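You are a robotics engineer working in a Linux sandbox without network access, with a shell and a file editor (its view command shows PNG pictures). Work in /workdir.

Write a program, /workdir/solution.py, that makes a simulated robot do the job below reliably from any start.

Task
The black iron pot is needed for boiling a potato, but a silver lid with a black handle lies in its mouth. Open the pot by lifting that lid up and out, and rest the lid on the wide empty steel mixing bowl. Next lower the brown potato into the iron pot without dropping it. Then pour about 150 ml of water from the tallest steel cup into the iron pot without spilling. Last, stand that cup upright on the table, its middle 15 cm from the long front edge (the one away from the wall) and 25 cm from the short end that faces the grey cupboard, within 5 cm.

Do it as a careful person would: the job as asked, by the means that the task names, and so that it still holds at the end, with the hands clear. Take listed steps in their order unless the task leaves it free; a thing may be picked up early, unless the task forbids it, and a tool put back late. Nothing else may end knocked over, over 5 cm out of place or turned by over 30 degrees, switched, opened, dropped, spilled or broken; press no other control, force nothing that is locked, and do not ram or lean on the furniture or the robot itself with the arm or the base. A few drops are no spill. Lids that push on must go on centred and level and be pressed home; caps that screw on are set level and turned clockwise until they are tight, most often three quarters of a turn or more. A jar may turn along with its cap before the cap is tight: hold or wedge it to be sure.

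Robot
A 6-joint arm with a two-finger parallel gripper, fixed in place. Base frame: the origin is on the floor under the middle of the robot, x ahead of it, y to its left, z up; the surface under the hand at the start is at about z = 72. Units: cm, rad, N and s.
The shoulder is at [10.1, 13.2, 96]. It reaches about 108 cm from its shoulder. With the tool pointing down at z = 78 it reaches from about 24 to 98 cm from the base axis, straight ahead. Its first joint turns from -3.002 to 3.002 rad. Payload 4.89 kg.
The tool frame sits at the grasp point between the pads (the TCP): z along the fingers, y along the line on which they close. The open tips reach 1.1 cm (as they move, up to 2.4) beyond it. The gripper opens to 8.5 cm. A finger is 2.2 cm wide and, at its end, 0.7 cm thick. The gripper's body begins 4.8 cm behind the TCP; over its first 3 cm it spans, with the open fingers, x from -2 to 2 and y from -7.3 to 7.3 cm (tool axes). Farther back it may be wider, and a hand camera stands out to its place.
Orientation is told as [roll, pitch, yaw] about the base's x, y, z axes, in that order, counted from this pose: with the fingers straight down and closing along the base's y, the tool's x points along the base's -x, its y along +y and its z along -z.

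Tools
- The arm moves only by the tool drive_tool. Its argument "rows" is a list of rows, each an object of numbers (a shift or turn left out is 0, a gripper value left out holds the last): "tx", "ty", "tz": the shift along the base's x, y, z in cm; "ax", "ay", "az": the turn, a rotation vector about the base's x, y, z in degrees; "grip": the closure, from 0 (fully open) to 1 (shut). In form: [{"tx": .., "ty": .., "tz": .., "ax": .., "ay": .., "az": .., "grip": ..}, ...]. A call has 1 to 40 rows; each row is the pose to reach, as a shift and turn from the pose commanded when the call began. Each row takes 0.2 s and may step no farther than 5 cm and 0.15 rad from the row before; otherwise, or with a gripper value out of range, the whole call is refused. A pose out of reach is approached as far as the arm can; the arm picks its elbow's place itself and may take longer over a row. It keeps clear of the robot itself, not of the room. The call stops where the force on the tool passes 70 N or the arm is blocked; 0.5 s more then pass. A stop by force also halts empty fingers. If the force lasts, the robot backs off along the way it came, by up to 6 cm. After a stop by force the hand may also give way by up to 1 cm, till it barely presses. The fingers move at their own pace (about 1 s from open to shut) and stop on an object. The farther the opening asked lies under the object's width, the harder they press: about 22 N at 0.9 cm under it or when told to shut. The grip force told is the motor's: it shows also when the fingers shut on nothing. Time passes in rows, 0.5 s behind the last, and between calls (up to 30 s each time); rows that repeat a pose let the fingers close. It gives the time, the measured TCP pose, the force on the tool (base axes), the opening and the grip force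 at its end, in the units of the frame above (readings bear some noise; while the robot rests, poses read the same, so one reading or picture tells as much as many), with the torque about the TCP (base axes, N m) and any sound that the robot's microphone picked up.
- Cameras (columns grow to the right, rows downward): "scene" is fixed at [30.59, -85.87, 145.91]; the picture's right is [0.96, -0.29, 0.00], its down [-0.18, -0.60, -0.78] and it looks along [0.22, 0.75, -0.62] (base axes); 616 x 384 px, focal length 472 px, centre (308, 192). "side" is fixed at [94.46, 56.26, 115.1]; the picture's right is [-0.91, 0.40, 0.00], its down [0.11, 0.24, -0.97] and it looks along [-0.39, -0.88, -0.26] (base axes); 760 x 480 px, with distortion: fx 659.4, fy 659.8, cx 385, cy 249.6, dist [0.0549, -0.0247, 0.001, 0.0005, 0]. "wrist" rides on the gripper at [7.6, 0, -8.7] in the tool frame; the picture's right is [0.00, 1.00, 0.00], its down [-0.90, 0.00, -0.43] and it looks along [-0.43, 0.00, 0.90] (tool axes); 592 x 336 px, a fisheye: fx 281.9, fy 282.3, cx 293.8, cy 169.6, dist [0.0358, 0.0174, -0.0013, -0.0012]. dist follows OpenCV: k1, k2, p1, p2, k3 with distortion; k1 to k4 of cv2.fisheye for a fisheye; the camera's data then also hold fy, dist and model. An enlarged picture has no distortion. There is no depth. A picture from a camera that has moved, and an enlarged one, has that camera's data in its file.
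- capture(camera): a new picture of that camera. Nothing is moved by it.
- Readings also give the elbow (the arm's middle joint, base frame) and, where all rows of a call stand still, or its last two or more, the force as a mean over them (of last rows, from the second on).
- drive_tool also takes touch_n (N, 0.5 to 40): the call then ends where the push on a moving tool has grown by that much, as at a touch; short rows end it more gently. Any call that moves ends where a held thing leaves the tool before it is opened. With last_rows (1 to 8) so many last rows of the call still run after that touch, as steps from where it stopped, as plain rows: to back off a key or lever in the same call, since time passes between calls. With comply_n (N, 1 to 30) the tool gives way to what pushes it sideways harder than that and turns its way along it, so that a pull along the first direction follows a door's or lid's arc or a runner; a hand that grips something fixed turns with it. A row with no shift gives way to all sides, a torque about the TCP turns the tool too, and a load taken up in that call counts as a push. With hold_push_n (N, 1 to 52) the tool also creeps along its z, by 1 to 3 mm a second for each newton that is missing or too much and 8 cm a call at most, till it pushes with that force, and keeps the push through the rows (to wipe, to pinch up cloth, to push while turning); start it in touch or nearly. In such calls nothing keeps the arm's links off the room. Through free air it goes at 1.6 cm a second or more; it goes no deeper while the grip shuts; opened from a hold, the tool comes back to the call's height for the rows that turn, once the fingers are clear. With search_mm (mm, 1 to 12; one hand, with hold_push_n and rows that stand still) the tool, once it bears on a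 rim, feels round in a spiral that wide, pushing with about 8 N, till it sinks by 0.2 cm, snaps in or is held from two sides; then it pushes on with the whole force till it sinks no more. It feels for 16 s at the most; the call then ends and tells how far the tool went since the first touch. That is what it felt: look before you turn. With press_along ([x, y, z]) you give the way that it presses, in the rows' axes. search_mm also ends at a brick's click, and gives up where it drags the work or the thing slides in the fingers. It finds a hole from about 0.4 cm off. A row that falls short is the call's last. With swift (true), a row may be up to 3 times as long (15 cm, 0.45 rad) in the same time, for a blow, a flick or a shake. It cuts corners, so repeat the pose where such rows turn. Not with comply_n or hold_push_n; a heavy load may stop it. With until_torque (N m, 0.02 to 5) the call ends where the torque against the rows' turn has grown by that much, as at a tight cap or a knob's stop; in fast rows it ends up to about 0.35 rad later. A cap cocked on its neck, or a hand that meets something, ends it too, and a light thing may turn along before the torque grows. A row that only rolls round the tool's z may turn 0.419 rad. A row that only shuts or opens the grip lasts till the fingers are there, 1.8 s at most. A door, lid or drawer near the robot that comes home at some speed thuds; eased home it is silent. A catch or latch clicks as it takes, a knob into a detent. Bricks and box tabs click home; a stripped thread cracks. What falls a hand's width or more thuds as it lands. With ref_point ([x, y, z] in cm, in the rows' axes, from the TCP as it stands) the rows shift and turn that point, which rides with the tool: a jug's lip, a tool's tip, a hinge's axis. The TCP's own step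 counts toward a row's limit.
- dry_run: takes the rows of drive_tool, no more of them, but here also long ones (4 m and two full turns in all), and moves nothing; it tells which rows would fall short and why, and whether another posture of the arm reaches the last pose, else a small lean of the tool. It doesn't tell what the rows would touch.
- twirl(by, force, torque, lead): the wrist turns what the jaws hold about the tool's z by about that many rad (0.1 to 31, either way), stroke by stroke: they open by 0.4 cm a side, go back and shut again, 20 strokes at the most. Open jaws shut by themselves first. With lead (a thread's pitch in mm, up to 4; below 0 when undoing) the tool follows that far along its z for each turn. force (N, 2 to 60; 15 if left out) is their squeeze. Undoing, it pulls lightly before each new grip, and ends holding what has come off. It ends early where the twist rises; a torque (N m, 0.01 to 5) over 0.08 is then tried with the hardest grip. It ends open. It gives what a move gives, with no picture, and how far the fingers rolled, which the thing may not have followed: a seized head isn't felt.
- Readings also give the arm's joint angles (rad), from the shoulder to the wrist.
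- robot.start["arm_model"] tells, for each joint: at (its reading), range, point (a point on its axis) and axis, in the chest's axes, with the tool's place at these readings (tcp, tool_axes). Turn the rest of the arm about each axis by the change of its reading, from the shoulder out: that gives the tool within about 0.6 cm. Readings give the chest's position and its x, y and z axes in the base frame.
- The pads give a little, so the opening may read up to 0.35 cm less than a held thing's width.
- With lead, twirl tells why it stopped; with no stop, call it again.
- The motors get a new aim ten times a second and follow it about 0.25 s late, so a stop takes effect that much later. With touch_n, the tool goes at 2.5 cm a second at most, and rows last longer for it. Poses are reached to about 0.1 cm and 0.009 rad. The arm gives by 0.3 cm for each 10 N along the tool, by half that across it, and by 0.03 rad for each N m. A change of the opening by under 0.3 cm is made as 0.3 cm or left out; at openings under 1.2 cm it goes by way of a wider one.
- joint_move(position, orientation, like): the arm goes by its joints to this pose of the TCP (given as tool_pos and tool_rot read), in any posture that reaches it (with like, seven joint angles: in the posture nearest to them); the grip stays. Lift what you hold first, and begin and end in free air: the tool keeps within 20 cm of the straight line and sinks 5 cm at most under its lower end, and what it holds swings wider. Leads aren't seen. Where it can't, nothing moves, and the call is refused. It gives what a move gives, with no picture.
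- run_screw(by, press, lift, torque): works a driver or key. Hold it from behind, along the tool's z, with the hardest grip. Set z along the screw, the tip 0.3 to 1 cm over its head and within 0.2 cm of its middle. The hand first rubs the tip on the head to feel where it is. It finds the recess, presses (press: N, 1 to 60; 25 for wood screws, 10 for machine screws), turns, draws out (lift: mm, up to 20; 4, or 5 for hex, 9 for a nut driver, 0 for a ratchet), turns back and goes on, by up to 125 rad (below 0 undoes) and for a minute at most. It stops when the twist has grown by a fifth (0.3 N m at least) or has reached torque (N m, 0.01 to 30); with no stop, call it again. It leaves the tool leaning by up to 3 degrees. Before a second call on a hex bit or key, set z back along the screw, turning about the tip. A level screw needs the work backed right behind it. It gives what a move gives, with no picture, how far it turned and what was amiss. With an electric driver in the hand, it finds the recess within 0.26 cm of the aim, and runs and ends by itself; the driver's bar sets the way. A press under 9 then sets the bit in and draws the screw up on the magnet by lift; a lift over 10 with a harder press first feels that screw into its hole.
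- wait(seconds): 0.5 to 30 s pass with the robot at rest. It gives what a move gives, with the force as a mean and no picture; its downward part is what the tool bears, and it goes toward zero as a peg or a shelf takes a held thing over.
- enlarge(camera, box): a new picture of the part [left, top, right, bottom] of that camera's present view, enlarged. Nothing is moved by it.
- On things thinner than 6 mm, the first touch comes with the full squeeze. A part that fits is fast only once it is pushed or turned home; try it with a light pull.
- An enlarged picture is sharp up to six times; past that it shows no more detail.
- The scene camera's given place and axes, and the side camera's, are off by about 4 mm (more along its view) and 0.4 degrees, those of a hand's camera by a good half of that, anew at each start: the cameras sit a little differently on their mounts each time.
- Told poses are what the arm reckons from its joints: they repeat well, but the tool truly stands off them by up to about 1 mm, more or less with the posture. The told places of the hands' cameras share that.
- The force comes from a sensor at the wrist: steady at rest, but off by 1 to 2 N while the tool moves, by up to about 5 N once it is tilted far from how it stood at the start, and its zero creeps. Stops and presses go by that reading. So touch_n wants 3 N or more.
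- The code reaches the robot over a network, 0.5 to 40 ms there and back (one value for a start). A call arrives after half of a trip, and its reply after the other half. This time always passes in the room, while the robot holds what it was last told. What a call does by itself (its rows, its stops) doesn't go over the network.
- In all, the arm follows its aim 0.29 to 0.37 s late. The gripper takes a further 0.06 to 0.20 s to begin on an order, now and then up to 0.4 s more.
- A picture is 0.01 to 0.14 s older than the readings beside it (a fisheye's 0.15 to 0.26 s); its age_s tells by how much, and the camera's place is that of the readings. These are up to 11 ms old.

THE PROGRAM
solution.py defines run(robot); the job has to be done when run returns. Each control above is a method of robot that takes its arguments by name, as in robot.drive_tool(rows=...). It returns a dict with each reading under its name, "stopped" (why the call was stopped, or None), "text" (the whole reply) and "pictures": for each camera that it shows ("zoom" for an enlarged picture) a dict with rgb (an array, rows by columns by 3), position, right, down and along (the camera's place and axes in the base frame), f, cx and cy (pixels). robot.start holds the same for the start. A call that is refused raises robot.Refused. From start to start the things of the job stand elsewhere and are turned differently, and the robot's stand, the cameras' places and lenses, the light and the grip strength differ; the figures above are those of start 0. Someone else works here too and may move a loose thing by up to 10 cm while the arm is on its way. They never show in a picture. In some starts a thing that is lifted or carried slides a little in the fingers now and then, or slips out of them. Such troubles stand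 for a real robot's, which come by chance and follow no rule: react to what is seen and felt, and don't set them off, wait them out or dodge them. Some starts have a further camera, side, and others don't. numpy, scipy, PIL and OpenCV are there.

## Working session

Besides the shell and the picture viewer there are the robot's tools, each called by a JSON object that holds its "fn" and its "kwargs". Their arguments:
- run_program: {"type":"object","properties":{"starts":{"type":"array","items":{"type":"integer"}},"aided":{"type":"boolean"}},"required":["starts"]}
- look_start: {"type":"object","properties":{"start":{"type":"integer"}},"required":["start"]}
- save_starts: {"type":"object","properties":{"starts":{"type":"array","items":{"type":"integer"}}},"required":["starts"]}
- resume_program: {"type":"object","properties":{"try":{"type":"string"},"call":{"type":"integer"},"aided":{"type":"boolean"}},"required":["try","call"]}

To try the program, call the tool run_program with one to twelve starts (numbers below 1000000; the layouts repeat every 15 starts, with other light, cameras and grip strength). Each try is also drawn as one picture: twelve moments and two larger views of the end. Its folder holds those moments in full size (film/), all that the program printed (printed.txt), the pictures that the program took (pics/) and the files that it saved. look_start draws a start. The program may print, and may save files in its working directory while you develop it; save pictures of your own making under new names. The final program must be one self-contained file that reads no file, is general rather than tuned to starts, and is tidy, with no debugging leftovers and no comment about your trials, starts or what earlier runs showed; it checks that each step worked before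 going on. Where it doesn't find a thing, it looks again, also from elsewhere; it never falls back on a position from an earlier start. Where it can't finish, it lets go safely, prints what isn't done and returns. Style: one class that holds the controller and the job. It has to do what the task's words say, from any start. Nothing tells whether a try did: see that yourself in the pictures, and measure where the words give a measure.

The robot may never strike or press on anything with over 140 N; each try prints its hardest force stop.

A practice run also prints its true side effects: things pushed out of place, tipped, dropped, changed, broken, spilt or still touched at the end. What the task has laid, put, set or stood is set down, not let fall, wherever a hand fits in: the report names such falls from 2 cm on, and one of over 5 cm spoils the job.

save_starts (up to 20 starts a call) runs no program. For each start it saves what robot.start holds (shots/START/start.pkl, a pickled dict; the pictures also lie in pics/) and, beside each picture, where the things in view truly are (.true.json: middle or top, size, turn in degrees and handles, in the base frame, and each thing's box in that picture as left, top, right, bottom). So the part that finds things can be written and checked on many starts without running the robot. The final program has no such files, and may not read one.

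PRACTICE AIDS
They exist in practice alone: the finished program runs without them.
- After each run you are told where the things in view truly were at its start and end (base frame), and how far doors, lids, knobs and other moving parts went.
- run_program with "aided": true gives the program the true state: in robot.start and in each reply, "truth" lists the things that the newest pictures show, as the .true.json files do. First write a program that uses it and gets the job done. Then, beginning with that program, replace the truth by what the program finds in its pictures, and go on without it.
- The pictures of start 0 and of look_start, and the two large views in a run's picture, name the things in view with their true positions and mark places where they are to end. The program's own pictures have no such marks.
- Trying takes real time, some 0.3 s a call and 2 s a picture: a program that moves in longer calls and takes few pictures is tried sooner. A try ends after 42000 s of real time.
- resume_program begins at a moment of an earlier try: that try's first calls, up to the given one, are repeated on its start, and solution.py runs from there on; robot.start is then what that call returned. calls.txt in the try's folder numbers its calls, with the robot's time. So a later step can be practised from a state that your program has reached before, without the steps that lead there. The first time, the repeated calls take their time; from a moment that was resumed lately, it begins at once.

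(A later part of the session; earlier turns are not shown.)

```bash
cd /workdir; wc -l dev/main.py; sed -n 1,330p dev/main.py
```

```text
878 dev/main.py
"""Open the iron pot, put the potato in, add 150 ml of water and stand the cup aside.

Lengths are in cm, angles in degrees, and poses are 4 x 4 matrices in the base frame.
Things are found by matching models of their outlines to the wrist camera's pictures.
"""
from itertools import product
from types import SimpleNamespace

import cv2
import numpy as np
from numpy.linalg import inv, norm
from scipy.spatial.transform import Rotation


def shift(x=0.0, y=0.0, z=0.0):
    pose = np.eye(4)
    pose[:3, 3] = x, y, z
    return pose


def spin(x=0.0, y=0.0, z=0.0):
    """A turn about x, then y, then z."""
    pose = np.eye(4)
    pose[:3, :3] = Rotation.from_euler("xyz", [x, y, z], degrees=True).as_matrix()
    return pose


def nudge(change):
    """The pose given by a shift and a rotation vector."""
    pose = shift(*change[:3])
    pose[:3, :3] = Rotation.from_rotvec(change[3:], degrees=True).as_matrix()
    return pose


def change_between(start, end):
    """The shift and rotation vector, in base axes, that lead from one pose to another."""
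    turn = Rotation.from_matrix(end[:3, :3] @ start[:3, :3].T)
    return np.r_[end[:3, 3] - start[:3, 3], turn.as_rotvec(degrees=True)]


def hand(heading, pitch):
    """Fingers pointing towards `heading` and `pitch` below level, camera on top."""
    return spin(180, pitch - 90, heading)


def place(pose, points):
    return points @ pose[:3, :3].T + pose[:3, 3]


def bearing(vector):
    return np.degrees(np.arctan2(vector[1], vector[0]))


def apart(first, second):
    """The level distance between two poses."""
    return norm(first[:2, 3] - second[:2, 3])


def ring(radius, height, sign=0, width=None, power=2.0, count=72):
    """Outline rows of a circle or rounded oval: point, outward normal and contrast.

    The contrast's sign is +1 where it is brighter outside, -1 inside, 0 if either.
    """
    angles = np.linspace(0, 2 * np.pi, count, endpoint=False)
    rays = np.c_[np.cos(angles), np.sin(angles)]
    axes = np.array([radius, width or radius])
    points = rays / norm(rays / axes, power, axis=1, keepdims=True)
    normals = np.sign(points) * abs(points / axes) ** (power - 1) / axes
    normals /= norm(normals, axis=1, keepdims=True)
    return np.c_[points, np.full(count, height), normals, np.full(count, sign)]


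def edge(start, end, normal, sign=0, count=20):
    """Outline rows of a straight edge."""
    return np.c_[np.linspace(start, end, count), np.tile([*normal, sign], (count, 1))]


def model(outline, least=0.0, play=0.2, share=0.55, yaws=(0,)):
    """What is known of a thing's looks.

    least: the support that proves it; play: how far its edges may lie off the outline;
    share: how much of the outline has to be in sight; yaws: the turns to try.
    """
    return SimpleNamespace(points=outline[:, :3], normals=outline[:, 3:5] @ np.eye(2, 3),
                           signs=outline[:, 5], least=least, play=play, share=share, yaws=yaws)


TABLE = 72.0
TRAVEL_HEIGHT = 98.0
BASE_AXIS = np.array([6.0, 0.0])
CAMERA_PLACE, CAMERA_TILT = np.array([7.6, 0.0, -8.7]), 25.5
FULL_OPENING = 8.5
ROW_TIME = 0.2
WORK_AREA = ((10.0, 104.0), (-76.0, 20.0))
ATTEMPTS = 4

WATER_ML, WATER_TOLERANCE = 150.0, 15.0
GOAL_FROM_CORNER = (15.0, 25.0)

# Each thing's frame lies in the middle of its underside, x along its length or handle.
BOWL_HEIGHT = 6.2
POT_FLOOR, POT_RADIUS = 0.4, 10.5
POTATO_MIDDLE = 2.6
DOME_RADIUS, DOME_HEIGHT = 7.21, 1.98
LID_IN_POT = shift(0.68, 0, 4.14) @ spin(y=-25)
LID_GRASP = shift(12.7, 0, 1.3)
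LID_HEADINGS = (52, 45, 60, 35, 70, 20, 5, 90)
CUP_GRASP = shift(z=5.2) @ hand(0, 28) @ shift(z=-0.7)
CUP_LIFT = 14.0
CUP_RADIUS, CUP_RIM, CUP_DEPTH, CUP_TAPER = 3.861, 10.833, 10.58, 0.0512

DISC = np.r_[ring(8.83, 0.76), ring(7.58, 0.975, count=48),
             ring(DOME_RADIUS, DOME_HEIGHT, count=48)]
HANDLE = np.r_[edge((9.5, 1.37, 1.25), (19, 1.37, 1.25), (0, 1)),
               edge((9.5, -1.37, 1.25), (19, -1.37, 1.25), (0, -1)),
               edge((8.7, -0.9, 1.55), (8.7, 0.9, 1.55), (-1, 0), 1, 6),
               edge((19.26, -0.9, 1.25), (19.26, 0.9, 1.25), (1, 0), 0, 6)]
CORNER = np.r_[edge((0, 1, 0), (0, 45, 0), (-1, 0), -1, 150),
               edge((1, 0, 0), (30, 0, 0), (0, -1), -1, 150)]
MODELS = {
    "bowl": model(np.r_[ring(7.264, 6.075, -1), ring(6.861, 5.844, 1)], least=0.45),
    "cup": model(np.r_[ring(4.289, 11.03, -1), ring(CUP_RADIUS, CUP_RIM, 1)], least=0.42),
    "pot": model(ring(11.16, 8.6, 1, count=144), least=0.38, play=0.6),
    "potato": model(ring(4.55, 2.7, -1, width=3.3, power=2.4), least=0.6, play=0.8,
                    share=0.9, yaws=range(0, 180, 12)),
    "table corner": model(CORNER, least=0.68, play=0.8, share=0.85, yaws=range(-12, 13)),
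    "lid": model(np.r_[DISC, HANDLE], least=0.45),
    "lid disc": model(DISC),
    "lid handle": model(HANDLE, least=0.38),
}

# Things as upright cylinders (x, radius, height) and the open hand as balls (x, y, z, radius).
BODIES = {
    "bowl": [(0, 7.3, BOWL_HEIGHT)],
    "cup": [(0, 4.3, 11.2)],
    "pot": [(0, 11.2, 8.8)],
    "potato": [(-1.3, 3.3, 5.3), (1.3, 3.3, 5.3)],
    "lid": [(0, 8.9, 2.0), (0, 0.6, 4.4)] + [(x, 1.5, 2.0) for x in (10, 12, 14, 16, 18)],
}
HAND_BALLS = np.array(
    [(0, side * y, z, radius) for side in (-1, 1) for y, z, radius in
     ((4.3, 0.3, 1.2), (4.6, -1.7, 1.3), (5.4, -4.2, 1.8), (4.0, -6.5, 2.0))]
    + [(0, 0, -8, 3.0), (-4.2, 0, -10, 1.7), (8.3, 0, -10, 2.6),
       (0, 0, -13, 3.9), (0, 0, -18, 4.6), (0, 0, -24, 5.2)])
CUP_BALLS = np.array([(0, 0, 0.7, 4.1), (4.0, 0, -1.4, 4.3), (-2.2, 0, 1.9, 3.8)])

# Views over the table from the arm's starting posture, and with its wrist folded under.
LOOKOUTS = [shift(44, -32, 116) @ hand(180, 72), shift(62, -8, 110) @ hand(90, 82),
            shift(64, -38, 110) @ hand(90, 82), shift(44, -8, 114) @ hand(180, 80),
            shift(72, -24, 112) @ hand(180, 90), shift(36, -46, 114) @ hand(150, 80)]
FOLDED_LOOKOUTS = [shift(66, -22, 100) @ hand(-22, 40), shift(66, -36, 106) @ hand(-30, 50),
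                   shift(68, -8, 106) @ hand(-10, 50), shift(52, -26, 106) @ hand(-45, 60)]
FOLDED_JOINTS = [-0.75, 0.2, 0.0, 1.9, 0.1, -0.7, -0.3]

# The pour: the hand's heading, the cup's tipping direction from it, and the lip's path.
POUR_HEADING, POUR_ASIDE = 20.0, 30.0
LIP_PAST_MIDDLE = 2.5
LIP_HEIGHTS = ((0, 20, 40, 50, 60, 70, 80), (21.0, 19.5, 16.5, 14.7, 13.0, 11.5, 10.0))
POUR_RATE = 10.0
POUR_LAGS = ((20.0, 100.0), (4.5, 7.0))  # by ml to pour: how far the flow trails the tilt


class Cook:
    """The controller and the job. A step that goes wrong raises RuntimeError."""

    def __init__(self, robot):
        self.robot = robot
        self.mount = np.eye(4)   # how the wrist camera sits off its told place
        self.calibrated = False
        self.places = {}         # where each thing was last seen or put
        self.holding = None      # the name of the thing in the fingers
        self.held = None         # its pose in the tool frame
        self.taken_at = None     # the tool's pose when it was picked up
        self.folded = False      # whether the wrist is folded under
        self.goal = None         # where the cup is to stand
        self.fill = None         # ml in the cup before any pouring
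        self.water = None        # ml in the cup now
        self.lookouts = LOOKOUTS
        self.read(robot.start)

    # ------------------------------------------------------------------ moving

    def read(self, reply):
        self.tool = shift(*reply["tool_pos"]) @ spin(*np.degrees(reply["tool_rot"])) @ spin(y=180)
        self.opening = reply["opening"]
        self.view = None
        return reply

    def wait(self, seconds):
        self.read(self.robot.wait(seconds=seconds))

    def rows(self, path):
        keys = ("tx", "ty", "tz", "ax", "ay", "az")
        return [dict(zip(keys, change_between(self.tool, pose).tolist())) for pose in path]

    def path(self, targets, step, turn):
        """Poses on straight lines through the targets, at most `step` and `turn` apart."""
        poses = [self.tool]
        for target in targets:
            start = poses[-1]
            change = change_between(start, target)
            count = int(max(norm(change[:3]) / step, norm(change[3:]) / turn) + 0.99)
            for share in np.arange(1, count + 1) / count:
                pose = nudge(share * change) @ shift(*-start[:3, 3]) @ start
                poses.append(shift(*start[:3, 3]) @ pose)
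        return poses[1:]

    def follow(self, path, touch=None):
        """Drive along the path; tell whether a touch of `touch` N ended it."""
        options = {"touch_n": touch} if touch else {}
        for first in range(0, len(path), 40):
            part = path[first:first + 40]
            stopped = self.read(self.robot.drive_tool(rows=self.rows(part), **options))["stopped"]
            if self.holding and self.opening < 1.5:
                raise RuntimeError(f"the {self.holding} slipped out of the fingers")
            if touch and stopped and "as much as was asked" in stopped:
                return True
            if stopped:
                raise RuntimeError(f"a move was stopped: {stopped}")
            miss = change_between(self.tool, part[-1])
            if norm(miss[:3]) > 1.5 or norm(miss[3:]) > 4:
                raise RuntimeError("the arm fell short of a pose")
        return False

    def move(self, *targets, step=None, touch=None):
        """Go through the targets, more gently with something in the hand."""
        usual, turn = (2.0, 3.0) if self.holding else (4.0, 7.0)
        return self.follow(self.path(targets, step or usual, turn), touch)

    def reachable(self, *targets):
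        path = self.path(targets, 15.0, 20.0)
        return not path or "would fall short" not in self.robot.dry_run(rows=self.rows(path))

    def raised(self, pose, height=TRAVEL_HEIGHT):
        return shift(z=max(0.0, height - pose[2, 3])) @ pose

    def route(self, target):
        """The way to a pose: up, over everything and down, never the wrong way round."""
        start, end = self.raised(self.tool), self.raised(target)
        turn = norm(change_between(start, end)[3:])
        if apart(start, end) < 3 and turn < 20:
            return [target]
        if self.folded or turn < 120:
            return [start, end, target]
        return [start, shift(*(start[:3, 3] + end[:3, 3]) / 2) @ hand(150, 85), end, target]

    def travel(self, target):
        self.move(*self.route(target))

    def fold_wrist(self):
        """Change to the posture in which the hand can point level and away from the robot."""
        if self.folded:
            return
        self.travel(shift(62, -10, 104) @ hand(60, 15))
        angles = Rotation.from_matrix((hand(10, 15) @ spin(y=180))[:3, :3]).as_euler("xyz")
        self.read(self.robot.joint_move(position=[66, -12, 104], orientation=angles.tolist(),
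                                        like=FOLDED_JOINTS))
        self.folded, self.lookouts = True, FOLDED_LOOKOUTS

    def clearance(self, tool, name):
        """The gap between the hand at this pose and all known things but the named one."""
        balls = np.r_[HAND_BALLS, CUP_BALLS] if name == "cup" else HAND_BALLS
        gaps = [np.inf]
        for other in self.places.keys() & BODIES.keys() - {name}:
            for x, radius, height in BODIES[other]:
                offsets = place(tool, balls[:, :3]) - place(self.places[other], np.array([x, 0, height]))
                beside = np.maximum(norm(offsets[:, :2], axis=1) - radius, 0)
                gaps.append(min(np.hypot(beside, np.maximum(offsets[:, 2], 0)) - balls[:, 3]))
        return min(gaps)

    def choose(self, options, room, way):
        """The first option with enough room, else the roomiest, whose way is in reach."""
        for option in sorted(options, key=lambda option: -min(room(option), 1.0)):
            if self.reachable(*way(option)):
                return option
        raise RuntimeError("no suitable pose is in reach")

    # ---------------------------------------------------------------- gripping

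    def set_opening(self, width):
        grip = float(np.clip(1 - width / FULL_OPENING, 0, 1))
        self.read(self.robot.drive_tool(rows=[{"grip": grip}]))

    def grasp(self, name, least, most):
        """Shut the fingers on a thing and check that its width is between them."""
        self.set_opening(0)
        if not least < self.opening < most:
            raise RuntimeError(f"the fingers missed the {name}")
        self.holding, self.taken_at = name, self.tool
        self.held = inv(self.tool) @ self.places[name]

    def tool_for(self, pose):
        """The tool's pose that brings the held thing to this pose."""
        return pose @ inv(self.held)

    def lower(self, tool, early):
        """Go down until the held thing stands, no more than `early` cm above the tool pose."""
        if self.move(shift(z=early + 1.0) @ tool, step=1.0, touch=8):
            raise RuntimeError(f"the {self.holding} met something on its way down")
        for _ in range(2):
            if not self.move(shift(z=-1.2) @ tool, step=0.3, touch=4):
                break
            if self.tool[2, 3] < tool[2, 3] + early:
                return
        raise RuntimeError(f"the {self.holding} did not come to rest where it should")

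    def release(self):
        """Open the fingers and draw them clear of what they held or reached for."""
        name, self.holding = self.holding, None
        if name:
            self.places[name] = self.tool @ self.held
        self.set_opening(max(self.opening + 1.2, 6.0))
        if self.folded:
            past_rim = self.backed_off(self.tool, 3, rise=15)
            self.move(past_rim, self.backed_off(past_rim, 6), step=1.0)
        self.move(self.raised(self.tool, min(self.tool[2, 3] + 10, TRAVEL_HEIGHT)), step=2.0)

    @staticmethod
    def backed_off(tool, distance, rise=40):
        """The pose this far behind the tool, on a line that rises at this angle."""
        return shift(*-distance * hand(bearing(tool[:, 2]), rise)[:3, 2]) @ tool

    def let_go(self):
        """Put back whatever is held, open the hand and raise it."""
        try:
            if self.holding and self.opening > 1.5:
                above = shift(z=14) @ self.taken_at
                self.move(self.raised(self.tool, above[2, 3]), step=2.0)
                self.move(shift(*self.tool[:3, 3] - above[:3, 3]) @ above, above)
                self.move(shift(z=-3) @ self.taken_at, step=0.4, touch=5)
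```

```bash
cd /workdir; sed -n 330,900p dev/main.py
```

```text
                self.move(shift(z=-3) @ self.taken_at, step=0.4, touch=5)
        except (RuntimeError, self.robot.Refused) as trouble:
            print(f"Putting the {self.holding} back: {trouble}.")
        try:
            self.release()
        except (RuntimeError, self.robot.Refused) as trouble:
            print(f"Clearing the hand: {trouble}.")

    # ------------------------------------------------------------------ seeing

    def look(self):
        """The wrist camera's view from here, taken once the arm has settled."""
        if self.view is None:
            self.wait(0.5)
            self.view = self.view_of(self.robot.capture(camera="wrist")["pictures"]["wrist"])
        return self.view

    def view_of(self, picture):
        """A picture made ready for matching, with masks for the fingers and what they hold."""
        camera = shift(*picture["position"])
        camera[:3, :3] = np.c_[picture["right"], picture["down"], picture["along"]]
        rgb = picture["rgb"].astype(np.float32)
        view = SimpleNamespace(
            camera=camera, holding=self.holding,
            focal=np.array([picture["f"], picture["fy"]]),
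            centre=np.array([picture["cx"], picture["cy"]]) - 0.5,
            lens=[*picture["dist"][::-1], 1.0],
            grey=cv2.GaussianBlur(rgb.mean(2), (0, 0), 0.7),
            yellow=cv2.GaussianBlur(rgb[..., 0] - rgb[..., 2], (0, 0), 1.0))
        inner, tip = self.opening / 2 - 0.15, 2.5 - 1.3 * (self.opening / FULL_OPENING) ** 2
        pad = [(inner, tip), (inner + 1.15, tip), (inner, tip - 4.2), (inner + 1.75, tip - 4.2)]
        link = [(inner, tip - 3.7), (inner + 3.05, tip - 3.9), (inner + 3.55, -6.5), (0.8, -6.5)]
        fingers = [np.array([(x, side * y, z) for y, z in part for x in (-1.4, front)])
                   for side in (-1, 1) for part, front in ((pad, 1.3), (link, 1.9))]
        whole = np.pad(np.ones(np.subtract(view.grey.shape, 6), np.float32), 3)
        view.past_fingers = view.past_load = self.cover(view, whole, self.tool, fingers)
        if self.holding:
            load = [np.r_[ring(radius, 0), ring(radius, height)][:, :3] + (x, 0, 0)
                    for x, radius, height in BODIES[self.holding]]
            view.past_load = self.cover(view, view.past_fingers, self.tool @ self.held, load)
        return view

    def cover(self, view, mask, pose, solids):
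        """The mask with the hulls of these point sets blanked out."""
        mask = mask.copy()
        for points in solids:
            pixels = self.project(view, self.relative(view, pose), points)
            cv2.fillConvexPoly(mask, cv2.convexHull(pixels.astype(np.int32)), 0)
        return mask

    def relative(self, view, pose):
        """A pose in the frame of the view's camera."""
        return inv(view.camera @ self.mount) @ pose

    @staticmethod
    def project(view, relative, points):
        rays = place(relative, points)
        radius = np.hypot(rays[..., 0], rays[..., 1]) + 1e-9
        angle = np.arctan2(radius, rays[..., 2])
        bent = angle * np.polyval(view.lens, np.minimum(angle, 1.5) ** 2)
        return rays[..., :2] * (bent / radius)[..., None] * view.focal + view.centre

    @staticmethod
    def sample(image, pixels):
        return cv2.remap(image, pixels.astype(np.float32), None, cv2.INTER_LINEAR)

    def slope(self, image, pixels, directions):
        return (self.sample(image, pixels + 0.7 * directions)
                - self.sample(image, pixels - 0.7 * directions))

    @staticmethod
    def layers(view, name):
        """The picture channel that shows a thing best, and the mask of where it can show."""
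        return (view.yellow if name == "potato" else view.grey,
                view.past_fingers if name.split()[0] == view.holding else view.past_load)

    def trace(self, view, name, relative):
        """An outline in the picture: pixels, unit normals, pixels per cm and visibility."""
        points, outward = MODELS[name].points, 0.01 * MODELS[name].normals
        pixels, ahead, outside = self.project(view, relative, np.array(
            [points, points + outward[:, [1, 0, 2]] * (-1, 1, 0), points + outward]))
        scale = norm(ahead - pixels, axis=1) + 1e-9
        normals = (ahead - pixels)[:, ::-1] * (1, -1) / scale[:, None]
        normals *= np.sign(np.sum((outside - pixels) * normals, axis=1))[:, None]
        seen = self.sample(self.layers(view, name)[1], pixels[None])[0] > 0.9
        if name.startswith("lid"):
            eye = inv(relative)[:3, 3]
            under_dome = (DOME_HEIGHT - points[:, 2]) / np.maximum(eye[2] - points[:, 2], 0.1)
            crossing = points + (eye - points) * under_dome[:, None]
            seen &= (under_dome <= 0) | (norm(crossing[:, :2], axis=1) > DOME_RADIUS + 0.2)
        return pixels, normals, 100 * scale, seen

    def edges(self, view, name, relative, reach):
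        """Match the outline to picture edges within `reach` cm: points, pixels and normals."""
        pixels, normals, scale, seen = self.trace(view, name, relative)
        steps = np.linspace(-1, 1, 31)
        offsets = np.maximum(reach * scale, 1.5)[:, None] * steps
        lines = pixels[:, None] + normals[:, None] * offsets[..., None]
        slopes = self.slope(self.layers(view, name)[0], lines, normals[:, None])
        signs = MODELS[name].signs[:, None]
        slopes = np.where(signs == 0, abs(slopes), slopes * signs) * (1 - 0.3 * steps ** 2)
        best = slopes.argmax(1)
        good = seen & (slopes.max(1) > 4) & (best > 0) & (best < len(steps) - 1)
        return MODELS[name].points[good], lines[good, best[good]], (normals / scale[:, None])[good]

    def support(self, view, name, pose):
        """The share of the outline, at this pose, along which the picture shows a sharp edge."""
        thing, image = MODELS[name], self.layers(view, name)[0]
        pixels, normals, scale, seen = self.trace(view, name, self.relative(view, pose))
        across, along = self.slope(image, pixels, np.array([normals, normals[:, ::-1] * (1, -1)]))
        signs = np.where(thing.signs == 0, np.sign(across), thing.signs)
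        aside = normals * np.maximum(3.0, 1.2 * thing.play * scale)[:, None]
        flanks = self.slope(image, np.array([pixels - aside, pixels + aside]), normals)
        crest = np.maximum(signs * across - np.maximum(signs * flanks, 0).max(0), 0)
        scores = crest ** 2 / (crest ** 2 + 8 * along ** 2 + 6)
        return scores[seen].sum() / max(seen.sum(), thing.share * len(seen))

    def fit(self, views, name, pose, slack, reaches, mount_slack=0.0):
        """Refine a pose, and the camera's mount if it is given slack, on the views' edges.

        A slack is the expected error along or about an axis of the frame; 0 keeps it fixed.
        """
        slack = np.r_[slack, np.full(6, mount_slack)]
        free = np.flatnonzero(slack)
        prior = 1 / slack[free] ** 2
        starts = [self.relative(view, pose) for view in views]

        def relatives(change):
            before, after = inv(nudge(change[6:])), nudge(change[:6])
            return [before @ start @ after for start in starts]

        def errors(change, matches):
            return np.concatenate([
                np.sum((self.project(view, relative, points) - pixels) * normals, axis=1)
                for view, relative, (points, pixels, normals)
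                in zip(views, relatives(change), matches)])

        change = np.zeros(12)
        for reach in reaches:
            matches = [self.edges(view, name, relative, reach)
                       for view, relative in zip(views, relatives(change))]
            error = errors(change, matches)
            rates = np.array([(errors(change + 1e-3 * unit, matches) - error) / 1e-3
                              for unit in np.eye(12)[free]])
            step = np.zeros(len(free))
            for _ in range(5):
                weighted = rates * 0.1 / ((reach / 4) ** 2 + (error + step @ rates) ** 2)
                step = -np.linalg.solve(weighted @ rates.T + np.diag(prior),
                                        weighted @ error + prior * change[free])
            change[free] += step
        self.mount = self.mount @ nudge(change[6:])
        return pose @ nudge(change[:6])

    def candidates(self, view, name, level=TABLE, count=4):
        """The likeliest poses of a thing that stands at this level, anywhere in the view."""
        thing = MODELS[name]
        cell = 0.15 if thing.play < 0.5 else 0.25
        xs, ys = np.meshgrid(*(np.arange(low - 12, high + 12, cell) for low, high in WORK_AREA))
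        plane = np.stack([xs, ys, np.full_like(xs, thing.points[:, 2].mean())], axis=-1)
        pixels = self.project(view, self.relative(view, shift(z=level)), plane)
        image, seen = (self.sample(layer, pixels) for layer in self.layers(view, name))
        slopes = (cv2.Sobel(image, -1, 1, 0) + 1j * cv2.Sobel(image, -1, 0, 1)) / 8
        slopes *= seen / np.sqrt(abs(slopes) ** 2 + 9)
        fields = np.float32([seen, slopes.real, slopes.imag, (slopes**2).real, (slopes**2).imag])
        maps = []
        for yaw in thing.yaws:
            visible, *parts = (cv2.filter2D(field, -1, kernel, borderType=cv2.BORDER_CONSTANT)
                               for field, kernel in zip(fields, self.kernels(thing, yaw, cell))
                               if kernel.any())
            maps.append(sum(parts) / np.maximum(visible, thing.share))
        scores, turns, poses = np.max(maps, axis=0), np.argmax(maps, axis=0), []
        for values, (low, high) in zip((xs, ys), WORK_AREA):
            scores[(values < low) | (values > high)] = -1
        for _ in range(count):
            peak = np.unravel_index(scores.argmax(), scores.shape)
            poses.append(shift(xs[peak], ys[peak], level) @ spin(z=thing.yaws[turns[peak]]))
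            scores[np.hypot(xs - xs[peak], ys - ys[peak]) < 3] = -1
        return poses

    @staticmethod
    def kernels(thing, yaw, cell):
        """A turned outline drawn on a grid: its weight, signed and unsigned edge directions."""
        cells = np.rint(place(spin(z=yaw), thing.points)[:, 1::-1] / cell).astype(int)
        normals = place(spin(z=yaw), thing.normals) @ (1, 1j, 0)
        signed, unsigned = normals * thing.signs, normals ** 2 * (thing.signs == 0)
        half = abs(cells).max() + 4
        grid = np.zeros((2 * half + 1, 2 * half + 1, 5), np.float32)
        np.add.at(grid, tuple(cells.T + half),
                  np.c_[abs(normals), signed.real, signed.imag, unsigned.real, unsigned.imag])
        return cv2.GaussianBlur(grid / len(cells), (0, 0), 0.7).transpose(2, 0, 1)

    def best(self, view, name, poses):
        return max(poses, key=lambda pose: self.support(view, name, pose))

    def proven(self, view, name, pose):
        return self.support(view, name, pose) >= MODELS[name].least

    def match_standing(self, view, name):
        thing = MODELS[name]
        slack = (1, 1, 0 if self.calibrated else 1, 0, 0, 10 if len(thing.yaws) > 1 else 0)
        reaches = thing.play * np.array([1.5, 1.0, 0.6])
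        return self.best(view, name, [self.fit([view], name, pose, slack, reaches)
                                      for pose in self.candidates(view, name)])

    def match_lid(self, view):
        """The lid as it was last seen, aslant in the pot, or flat on the bowl or the table."""
        seeds = [self.places["lid"]] if "lid" in self.places else []
        seeds += [self.places["pot"] @ spin(z=yaw) @ LID_IN_POT for yaw in range(0, 360, 20)]
        for level in (TABLE, TABLE + BOWL_HEIGHT):
            seeds += self.candidates(view, "lid disc", level, 2)
        disc = self.best(view, "lid disc", [
            self.fit([view], "lid disc", seed, (1, 1, 1, 6, 6, 0), (0.8, 0.5, 0.3, 0.2, 0.12))
            for seed in seeds])
        turned = sorted((disc @ spin(z=yaw) for yaw in np.arange(0, 360, 0.5)),
                        key=lambda pose: -self.support(view, "lid handle", pose))
        return self.best(view, "lid handle", [
            self.fit([view], "lid", pose, (0.3, 0.3, 0.3, 2, 2, 3), (0.3, 0.2, 0.12))
            for pose in turned[:6]])

    def spot(self, name):
        """Note where the view from here shows a thing; tell whether it does."""
        view = self.look()
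        pose = self.match_lid(view) if name == "lid" else self.match_standing(view, name)
        parts = ("lid", "lid handle") if name == "lid" else (name,)
        found = all(self.proven(view, part, pose) for part in parts)
        if found:
            self.places[name] = pose
        return found

    def find(self, name, *first):
        """Look for a thing from the given poses and then, if the hand is empty, all round."""
        others = [] if self.holding else self.lookouts
        for lookout in [*first, *others]:
            way = [lookout] if self.holding else self.route(lookout)
            if self.reachable(*way):
                self.move(*way)
                if self.spot(name):
                    return self.places[name]
        raise RuntimeError(f"the {name} is nowhere to be seen")

    def close_in(self, name, hover):
        """Go to the pose that `hover` gives for a thing until a look from there agrees."""
        for _ in range(ATTEMPTS):
            expected = self.places[name]
            self.travel(hover())
            if not self.spot(name):
                break
            if norm(self.places[name][:3, 3] - expected[:3, 3]) < 1.0:
                return
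        raise RuntimeError(f"the {name} is not where it was")

    def overhead(self, name, heading, height):
        """The tool pose with the camera looking straight down on a thing."""
        camera = shift(*self.places[name][:2, 3], TABLE + height)
        return camera @ hand(heading, 90 - CAMERA_TILT) @ shift(*-CAMERA_PLACE)

    def track(self):
        """Measure how the held lid or cup sits in the fingers now."""
        view, name = self.look(), self.holding
        slack = (0.6, 0.2, 0.6, 1, 6, 1 if name == "lid" else 0)
        pose = self.best(view, name, [
            self.fit([view], name, self.tool @ shift(x, 0, z) @ spin(y=angle) @ self.held,
                     slack, (0.5, 0.3, 0.2, 0.12, 0.08))
            for x, z, angle in product((0, -0.8, -1.6), (0, 0.8, -0.6), range(-32, 33, 8))])
        if not self.proven(view, name, pose):
            raise RuntimeError(f"the {name} does not sit properly in the fingers")
        self.held = inv(self.tool) @ pose

    def calibrate(self):
        """Find how the wrist camera truly sits, from views of the bowl's rim all round."""
        views, sightings = [], []
        for heading, height in ((80, 33), (170, 33), (260, 33), (260, 50)):
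            self.travel(self.overhead("bowl", heading, height))
            if not self.spot("bowl"):
                raise RuntimeError("the bowl is not where it was")
            views.append(self.look())
            sightings.append(self.places["bowl"][:2, 3])
        bowl = self.fit(views, "bowl", shift(*np.mean(sightings, axis=0), TABLE),
                        (2, 2, 0, 0, 0, 0), (1.2, 0.9, 0.6, 0.4, 0.25, 0.15, 0.12), mount_slack=0.3)
        if (np.ptp(sightings, axis=0).max() > 2.5 or norm(self.mount[:3, 3]) > 1.2
                or not all(self.proven(view, "bowl", bowl) for view in views)):
            self.mount = np.eye(4)
            raise RuntimeError("the views of the bowl disagree")
        self.places["bowl"], self.calibrated = bowl, True

    # ------------------------------------------------------------------- water

    @staticmethod
    def volume(depth=0.0, tilt=0.0):
        """The ml in the cup when it is filled to `depth` under its rim, or brimful at a tilt."""
        depths, thickness = np.linspace(depth, CUP_DEPTH, 200, retstep=True)
        radii = CUP_RADIUS - CUP_TAPER * depths
        chords = np.clip((CUP_RADIUS - depths / np.tan(np.radians(tilt) + 1e-9)) / radii, -1, 1)
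        areas = radii ** 2 * (np.arccos(chords) - chords * np.sqrt(1 - chords ** 2))
        return thickness * (areas[1:] + areas[:-1]).sum() / 2

    def tilt_for(self, millilitres):
        """The tilt at which the cup holds just this much."""
        tilts = np.arange(90, 0, -1)
        return np.interp(millilitres, [self.volume(tilt=tilt) for tilt in tilts], tilts)

    def water_in_cup(self):
        """The ml in the held cup, from the water line on its far wall."""
        view = self.look()
        depths, angles = np.meshgrid(np.arange(0.8, CUP_DEPTH, 0.04),
                                     np.radians(np.arange(-55, 56, 5)))
        radii = CUP_RADIUS - CUP_TAPER * depths
        wall = np.stack([radii * np.cos(angles), radii * np.sin(angles), CUP_RIM - depths], axis=-1)
        pixels = self.project(view, self.relative(view, self.tool @ self.held), wall)
        shade = np.log(self.sample(view.grey, pixels) + 4)
        rise = np.median(shade[:, 10:] - shade[:, :-10], axis=0)
        if rise.max() < 0.15:
            raise RuntimeError("no water line is to be seen in the cup")
        return self.volume(depth=depths[0, rise.argmax() + 5])

    def tipped(self, tilt):
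        """The tool pose that holds the cup over the pot at this tilt, its lip low."""
        lip = (self.places["pot"] @ spin(z=POUR_HEADING + POUR_ASIDE)
               @ shift(LIP_PAST_MIDDLE, 0, np.interp(tilt, *LIP_HEIGHTS)))
        return self.tool_for(lip @ spin(y=tilt) @ shift(-CUP_RADIUS, 0, -CUP_RIM)
                             @ spin(z=-POUR_ASIDE))

    def pour(self, present, wanted):
        """Tip the cup in one even sweep until `wanted` of the `present` ml are left in it."""
        first = self.tilt_for(present) - 6
        last = self.tilt_for(wanted) + np.interp(present - wanted, *POUR_LAGS)
        sweep = np.linspace(first, last, int((last - first) / (POUR_RATE * ROW_TIME)) + 2)
        back = np.arange(last - 5, 0, -5)
        self.follow([self.tipped(tilt) for tilt in np.arange(0, first, 3)])
        self.follow([self.tipped(tilt) for tilt in np.r_[sweep, last, back, 0]])
        self.wait(2.0)

    # ----------------------------------------------------------------- the job

    def survey(self):
        self.set_opening(FULL_OPENING)
        if not self.calibrated:
            self.find("bowl")
            self.calibrate()
        self.goal = self.find("table corner") @ shift(*GOAL_FROM_CORNER)
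        self.find("potato", self.tool)

    def lid_on_bowl(self):
        lid = self.places["lid"]
        return (apart(lid, self.places["bowl"]) < 2.0 and lid[2, 2] > np.cos(np.radians(7))
                and abs(lid[2, 3] - TABLE - BOWL_HEIGHT) < 1.0)

    def take_lid(self):
        """Grasp the lid along its handle, lift it clear and level it."""
        def grasp(pitch):
            pose = self.places["lid"] @ LID_GRASP @ hand(180, pitch) @ shift(z=-1)
            return self.raised(pose, TABLE + 2.4)

        def hover(pitch):
            return shift(*6 * self.places["lid"][:3, 2]) @ grasp(pitch)

        pitch = self.choose((24, 35, 45), lambda pitch: self.clearance(grasp(pitch), "lid"),
                            lambda pitch: [*self.route(hover(pitch)), grasp(pitch)])
        self.set_opening(6.0)
        self.close_in("lid", lambda: hover(pitch))
        if self.move(hover(pitch), grasp(pitch), step=0.5, touch=5):
            raise RuntimeError("the fingers met something on the way to the handle")
        self.grasp("lid", 2.2, 3.4)
        self.move(shift(z=13) @ self.tool, step=1.5)
        lid = self.tool @ self.held
        self.move(self.tool_for(shift(*lid[:2, 3], TABLE + 20) @ spin(z=bearing(lid[:, 0]))))
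        self.track()

    def lay_lid(self):
        """Lay the held lid on the bowl, its handle clear of the potato and the cup's spot."""
        def rest(heading):
            return self.places["bowl"] @ shift(z=BOWL_HEIGHT) @ spin(z=heading + 180)

        def above(heading, up, ahead=0, left=0):
            return self.tool_for(rest(heading) @ shift(-ahead, -left, up))

        def room(heading):
            handle = [rest(heading) @ shift(x) for x in (12, 15.5, 19)]
            gap = min(apart(part, spot) for part in handle
                      for spot in (self.places["potato"], self.goal))
            return min(gap - 8.5, self.clearance(above(heading, 0), "lid"))

        def way(heading):
            return [above(heading, 14), above(heading, -1), self.raised(above(heading, 0))]

        heading = self.choose(LID_HEADINGS, room, way)
        self.find("bowl", above(heading, 14, 0, 17), above(heading, 18, -4, 26),
                  above(heading, 18, 6, 12), above(heading, 22, -6, -16))
        self.track()
        heading = self.choose(LID_HEADINGS, room, way)
        self.move(above(heading, 12), above(heading, 5))
        self.track()
        self.lower(above(heading, 0), early=1.2)
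        self.release()

    def move_lid(self):
        """Lift the lid out of the pot and rest it on the bowl."""
        self.find("pot")
        self.close_in("pot", lambda: self.overhead("pot", 90, 42))
        self.find("lid", self.tool)
        if self.lid_on_bowl():
            return
        self.take_lid()
        self.lay_lid()
        self.find("lid", self.overhead("lid", 150, 42), self.overhead("lid", 90, 38))
        if not self.lid_on_bowl():
            raise RuntimeError("the lid does not lie level on the bowl")

    def potato_in_pot(self):
        return apart(self.places["potato"], self.places["pot"]) < POT_RADIUS - 2

    def take_potato(self):
        """Grasp the potato from above, across its width, and lift it."""
        def grasp(twist):
            potato = self.places["potato"]
            heading = (bearing(potato[:, 0]) - middle + 90) % 180 + middle - 90 + twist
            return shift(*potato[:2, 3], TABLE + POTATO_MIDDLE) @ hand(heading, 90)

        middle = (bearing(self.places["potato"][:, 0]) - 50) % 180 + 50
        self.set_opening(FULL_OPENING)
        self.close_in("potato", lambda: shift(z=20) @ grasp(0))
        twist = self.choose((0, -12, 12), lambda twist: self.clearance(grasp(twist), "potato"),
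                            lambda twist: [grasp(twist)])
        self.close_in("potato", lambda: shift(z=10) @ grasp(twist))
        self.move(shift(z=7) @ grasp(twist), step=1.5)
        if self.move(grasp(twist), step=0.5, touch=6):
            raise RuntimeError("the fingers met something on the way to the potato")
        self.grasp("potato", 4.8, 7.8)
        self.move(shift(z=17) @ self.tool, step=1.5)

    def load_potato(self):
        """Lower the potato into the pot, crosswise and short of where the water will fall."""
        def over_pot(height, left=1.2):
            return (self.places["pot"] @ spin(z=POUR_HEADING + POUR_ASIDE + 90)
                    @ shift(0, left, height) @ hand(0, 90))

        self.find("potato")
        if self.potato_in_pot():
            return
        self.take_potato()
        self.find("pot", over_pot(24, 20), over_pot(30), over_pot(32, 26))
        self.move(over_pot(self.tool[2, 3] - TABLE), over_pot(16))
        self.lower(over_pot(POT_FLOOR + POTATO_MIDDLE), early=2.5)
        self.release()
        self.find("potato", self.overhead("pot", 140, 40))
        self.find("pot", self.tool)
        if not self.potato_in_pot():
            raise RuntimeError("the potato is not in the pot")

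    def take_cup(self):
        """Grasp the cup from the side, read how much it holds and lift it."""
        def cup(heading):
            return shift(*self.places["cup"][:3, 3]) @ spin(z=heading)

        def grasp(heading, back=0.0):
            return self.backed_off(cup(heading) @ CUP_GRASP, back)

        self.fold_wrist()
        self.set_opening(FULL_OPENING)
        ahead = bearing(self.find("cup")[:2, 3] - BASE_AXIS)
        heading = self.choose(
            ahead + np.array([0, -10, 10, -20, -35]),
            lambda heading: min(self.clearance(grasp(heading, back), "cup") for back in (0, 8)),
            lambda heading: [*self.route(grasp(heading, 8)), grasp(heading)])
        self.close_in("cup", lambda: shift(z=11) @ grasp(heading, 3) @ spin(y=-10))
        self.move(shift(z=10) @ grasp(heading, 8), grasp(heading, 8))
        self.close_in("cup", lambda: grasp(heading, 8))
        self.move(grasp(heading, 7), step=1.0)
        if self.move(grasp(heading), step=0.5, touch=4):
            raise RuntimeError("the fingers met something on the way to the cup")
        self.places["cup"] = cup(heading)
        self.grasp("cup", 6.8, 8.3)
        self.track()
        self.water = self.water_in_cup()
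        self.move(shift(z=CUP_LIFT) @ self.tool, step=1.5)

    def add_water(self):
        """Pour from the cup into the pot until its level has sunk by the amount asked."""
        def beside_pot(heading, back, right, up):
            return self.tool_for(self.places["pot"] @ spin(z=heading) @ shift(-back, -right, up))

        self.take_cup()
        self.find("pot", beside_pot(0, 14, 24, 16), beside_pot(-15, 10, 22, 20),
                  beside_pot(10, 8, 32, 22), beside_pot(-10, 10, -22, 22))
        self.track()
        self.move(self.raised(self.tipped(0), self.tool[2, 3]), self.tipped(0))
        self.fill = self.fill or self.water
        wanted = self.fill - WATER_ML
        for extra in (0, 5, 15):
            self.track()
            if self.water < wanted + WATER_TOLERANCE:
                break
            self.pour(self.water, wanted - extra)
            self.track()
            self.move(self.tipped(0))
            self.water = self.water_in_cup()

    def stand_cup(self):
        """Stand the cup on its spot, or as near as the lid leaves room for the fingers."""
        def stand(option, up=0.0):
            x, y, heading = option
            return self.tool_for(self.goal @ shift(x, y, up) @ spin(z=heading))

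        if not self.holding:
            self.take_cup()
        spots = [spot for spot in product(np.arange(-4, 4.1, 0.5), repeat=2) if norm(spot) <= 4]
        option = self.choose(
            [(*spot, heading) for spot in sorted(spots, key=norm) for heading in (-85, -70)],
            lambda option: self.clearance(stand(option), "cup"),
            lambda option: [stand(option, CUP_LIFT), stand(option, -1)])
        self.move(self.raised(self.tool, stand(option, CUP_LIFT)[2, 3]), stand(option, CUP_LIFT))
        self.track()
        self.move(stand(option, CUP_LIFT - 1))
        self.lower(stand(option), early=1.2)
        self.release()
        if apart(self.find("cup", self.tool), self.goal) > 4.5:
            raise RuntimeError("the cup does not stand on its spot")
        self.move(self.raised(self.tool))

    def attempt(self, step):
        """Try a step, after any trouble anew with an empty hand; tell whether it worked."""
        for _ in range(ATTEMPTS):
            try:
                step()
                return True
            except (RuntimeError, self.robot.Refused) as trouble:
                print(f"Trouble: {trouble}.")
                self.let_go()
                self.lookouts = self.lookouts[1:] + self.lookouts[:1]
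        return False

    def run(self):
        steps = [("finding the things", self.survey),
                 ("resting the lid on the bowl", self.move_lid),
                 ("lowering the potato into the pot", self.load_potato),
                 ("pouring the water", self.add_water),
                 ("standing the cup on its spot", self.stand_cup)]
        for index, (_, step) in enumerate(steps):
            if not self.attempt(step):
                print("Not done: " + ", ".join(name for name, _ in steps[index:]) + ".")
                return
        poured = self.fill - self.water
        right = abs(poured - WATER_ML) < 2 * WATER_TOLERANCE
        print("The job is done:" if right else "Not done: the right amount of water;",
              f"about {poured:.0f} of the cup's {self.fill:.0f} ml were poured.")


def run(robot):
    Cook(robot).run()
```

```bash
cd /workdir; cat dev/exp.py; echo ------; cat dev/build.sh; echo -----; ls dev; ls runs | tail -20; awk 'length>100{print FILENAME": "FNR": "length}' dev/main.py
```

```text
POURING=True
def run(robot):
    d = Dev(robot); home=d.tool.copy(); out=[]
    def f(): d.wait(0.6); d.wait(1.5); return d.robot.last['contact_force'][2]
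    for k in range(7):
        d.set_opening(8.5); a=f()
        d.set_opening(0); d.move(shift(z=1.5)@home, step=0.5); b=f()
        d.move(shift(z=0.1)@home, step=0.3); out+=[a,b]
    d.set_opening(8.5); out.append(f()); out=np.array(out)
    w=(out[0:-2:2]+out[2::2])/2-out[1::2]; print(out, w, w.mean(), w.std()/np.sqrt(6))
------
#!/bin/bash
# usage: build.sh [extra python lines / files]
cd /workdir; cat dev/main.py dev/tail.py > solution.py
for a in "$@"; do if [ -f "$a" ]; then cat "$a"; else echo "$a"; fi; done >> solution.py
python3 -c "import ast;ast.parse(open('solution.py').read())"
-----
aid.py
base.py
build.sh
cal0.npy
ds.py
ex1.py
ex2.py
ex3.py
ex4.py
ex5.py
ex6.py
ex7.py
ex8.py
ex9.py
exp.py
flow.py
geo.py
main.py
meas1.py
meas2.py
meas3.py
mm.py
mont.py
mounts.pkl
moved.py
off.py
p1.py
plans.py
resume.py
scan.py
st.pkl
state.py
t1.py
t10.py
t11.py
t12.py
t13.py
t2.py
t3.py
t4.py
t5.py
t6.py
t7.py
t8.py
t9.py
tail.py
trouble.py
u1.py
u2.py
u3.py
u4.py
u5.py
u6.py
zz.py
022_start607
022_start608
022_start609
022_start610
022_start611
023_start4404
024_start615
024_start616
024_start618
024_start620
024_start623
024_start625
025_start4404
026_start0
026_start4
026_start4404
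026_start5
027_start4404
028_start4404
029_start4404
dev/main.py: 266: 105
```

```bash
cd /workdir; cat dev/tail.py; echo ------; cat dev/resume.py; echo -----; sed -n 95,135p runs/026_start4404/calls.txt | cut -c1-160; cat runs/028_start4404/printed.txt runs/029_start4404/printed.txt | tail -30
```

```text
# ---- development wrapper
import pickle, traceback
KEY = {'small cooker lid': 'lid', 'steel mixing bowl': 'bowl', 'potato': 'potato', 'black iron pot': 'pot', 'steel water cup': 'cup'}
np.set_printoptions(precision=2, suppress=True, linewidth=170)
def brief(p): return f"{p[:3,3]} h{bearing(p[:,0]):.0f} t{np.degrees(np.arccos(np.clip(p[2,2],-1,1))):.1f}"
class Proxy:
    def __init__(s, robot, dev): s.r = robot; s.dev = dev; s.start = robot.start; s.Refused = robot.Refused; s.n = 0; s.t = 0; s.last = None
    def __getattr__(s, name):
        def call(**kw):
            s.n += 1; r = getattr(s.r, name)(**kw); s.t = r.get('time_s', s.t); s.last = r
            if r.get('stopped') or 'sound' in r.get('text', ''): s.dev.say(name, 'STOP', r.get('stopped'), r.get('sound'), r.get('tool_pos'), r.get('contact_force'))
            if name == 'dry_run' and 'would fall short' in r: s.dev.say('dry', r['text'][:150].replace('\n', ' '))
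            return r
        return call
class Dev(Cook):
    def __init__(s, robot):
        s.out = open('log.txt', 'w'); s.log = []; s.K = {}; Cook.__init__(s, Proxy(robot, s))
    def say(s, *a): print(f'#{s.robot.n} t{s.robot.t}', *a, file=s.out, flush=True)
    def view_of(s, pic):
        for t in s.robot.last.get('truth') or []:
            if t['name'] in KEY: s.K[KEY[t['name']]] = t
        s.log.append((f'{len(s.log):02d}', pic, s.tool[:3, 3].copy(), s.tool[:3, :3].copy(), dict(s.K), dict(mount=s.mount, holding=s.holding, held=s.held, places=dict(s.places)), s.opening))
        return Cook.view_of(s, pic)
    def proven(s, view, name, pose):
        k = s.K.get(name)
        s.say(f'  pic{len(s.log)-1}', name, f'{s.support(view, name, pose):.2f}', brief(pose), (k['centre'], k['yaw'], k['tilt']) if k else '')
        return Cook.proven(s, view, name, pose)
    def track(s):
        h = s.held; Cook.track(s); s.say('  track', s.holding, change_between(h, s.held), 'open', s.opening)
    def choose(s, options, room, way):
        o = Cook.choose(s, options, room, way); s.say('  chose', o, f'room {room(o):.2f} first {room(options[0]):.2f}'); return o
    def water_in_cup(s):
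        w = Cook.water_in_cup(s); s.say(f'  WATER {w:.0f} pic{len(s.log)-1}'); return w
    def grasp(s, *a):
        try: Cook.grasp(s, *a)
        finally: s.say('  grasp', a[0], s.opening, s.robot.last['finger_force'], s.robot.last['contact_force'])
    def let_go(s):
        s.say('TROUBLE', traceback.format_exc()[-700:]); Cook.let_go(s)
    def attempt(s, step):
        s.say('STEP', step.__name__); return Cook.attempt(s, step)
    def pour(s, *a):
        s.say('POUR', a); pickle.dump({k: v for k, v in s.__dict__.items() if k not in ('robot', 'out', 'log', 'view')}, open(f'state{s.robot.n}.pkl', 'wb'))
        if POURING: Cook.pour(s, *a)
def run(robot):
    d = Dev(robot)
    try: d.run()
    finally: pickle.dump(d.log, open('log.pkl', 'wb'))
def extra_shots(d, tag):
    for cam in ('scene', 'side'):
        if cam in d.robot.start['pictures'] or cam == 'scene':
            try: r = d.robot.capture(camera=cam); d.log.append((tag + cam, r['pictures'][cam], d.tool[:3, 3].copy(), d.tool[:3, :3].copy()))
            except Exception as e: pass
def inspect(d):
    d.travel(d.overhead('pot', -10, 40)); d.look()
    for box in ([130, 0, 300, 170], [290, 0, 460, 170], [130, 150, 300, 320], [290, 150, 460, 320]):
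        r = d.robot.enlarge(camera='wrist', box=box); d.log.append(('Z', r['pictures']['zoom'], d.tool[:3, 3].copy(), d.tool[:3, :3].copy()))
------
import sys,base64
print(f"STATE={base64.b64encode(open(sys.argv[1],'rb').read()).decode()!r}")
print('''
import base64
def restore(robot):
    d = Dev(robot); st = pickle.loads(base64.b64decode(STATE)); st.pop('tool'); st.pop('opening'); d.__dict__.update(st); return d
''')
-----
95 136.4 s wait
96 136.4 s capture
97 138.3 s drive_tool
98 139.2 s drive_tool
99 140.2 s wait
100 140.2 s capture
101 141.5 s drive_tool
102 145.0 s drive_tool
103 146.9 s drive_tool
104 147.9 s wait
105 148.0 s capture
106 151.0 s drive_tool
107 151.0 s dry_run
108 155.4 s drive_tool
109 156.5 s wait
110 156.5 s capture
111 161.1 s drive_tool
112 162.1 s wait
113 162.1 s capture
114 165.9 s drive_tool
115 173.4 s drive_tool
116 175.9 s wait
117 176.9 s wait
118 176.9 s capture
119 178.2 s drive_tool
120 179.2 s wait
121 179.3 s capture
122 179.8 s dry_run
123 188.0 s drive_tool
124 189.1 s wait
125 189.1 s capture
126 190.3 s drive_tool
127 195.3 s drive_tool
128 197.8 s drive_tool
129 198.8 s drive_tool
130 201.3 s drive_tool
131 202.9 s drive_tool
132 204.0 s wait
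133 204.0 s capture
134 205.3 s drive_tool
[ 0.2 -4.3 -0.1 -3.6 -0.2 -3.4  0.4 -3.4  0.1 -3.4  0.1 -3.8  0.6 -3.4  0.4] [4.35 3.45 3.5  3.65 3.5  4.15 3.9 ] 3.7857142857142856 0.13439205515876265
[3.8 0.5 3.3 0.3 3.3 0.7 3.7 0.3 2.9 0.7 3.2 1.2 3.3 1.  2.9] [3.05 3.   2.8  3.   2.35 2.05 2.1 ] 2.6214285714285714 0.16720999872456613
```

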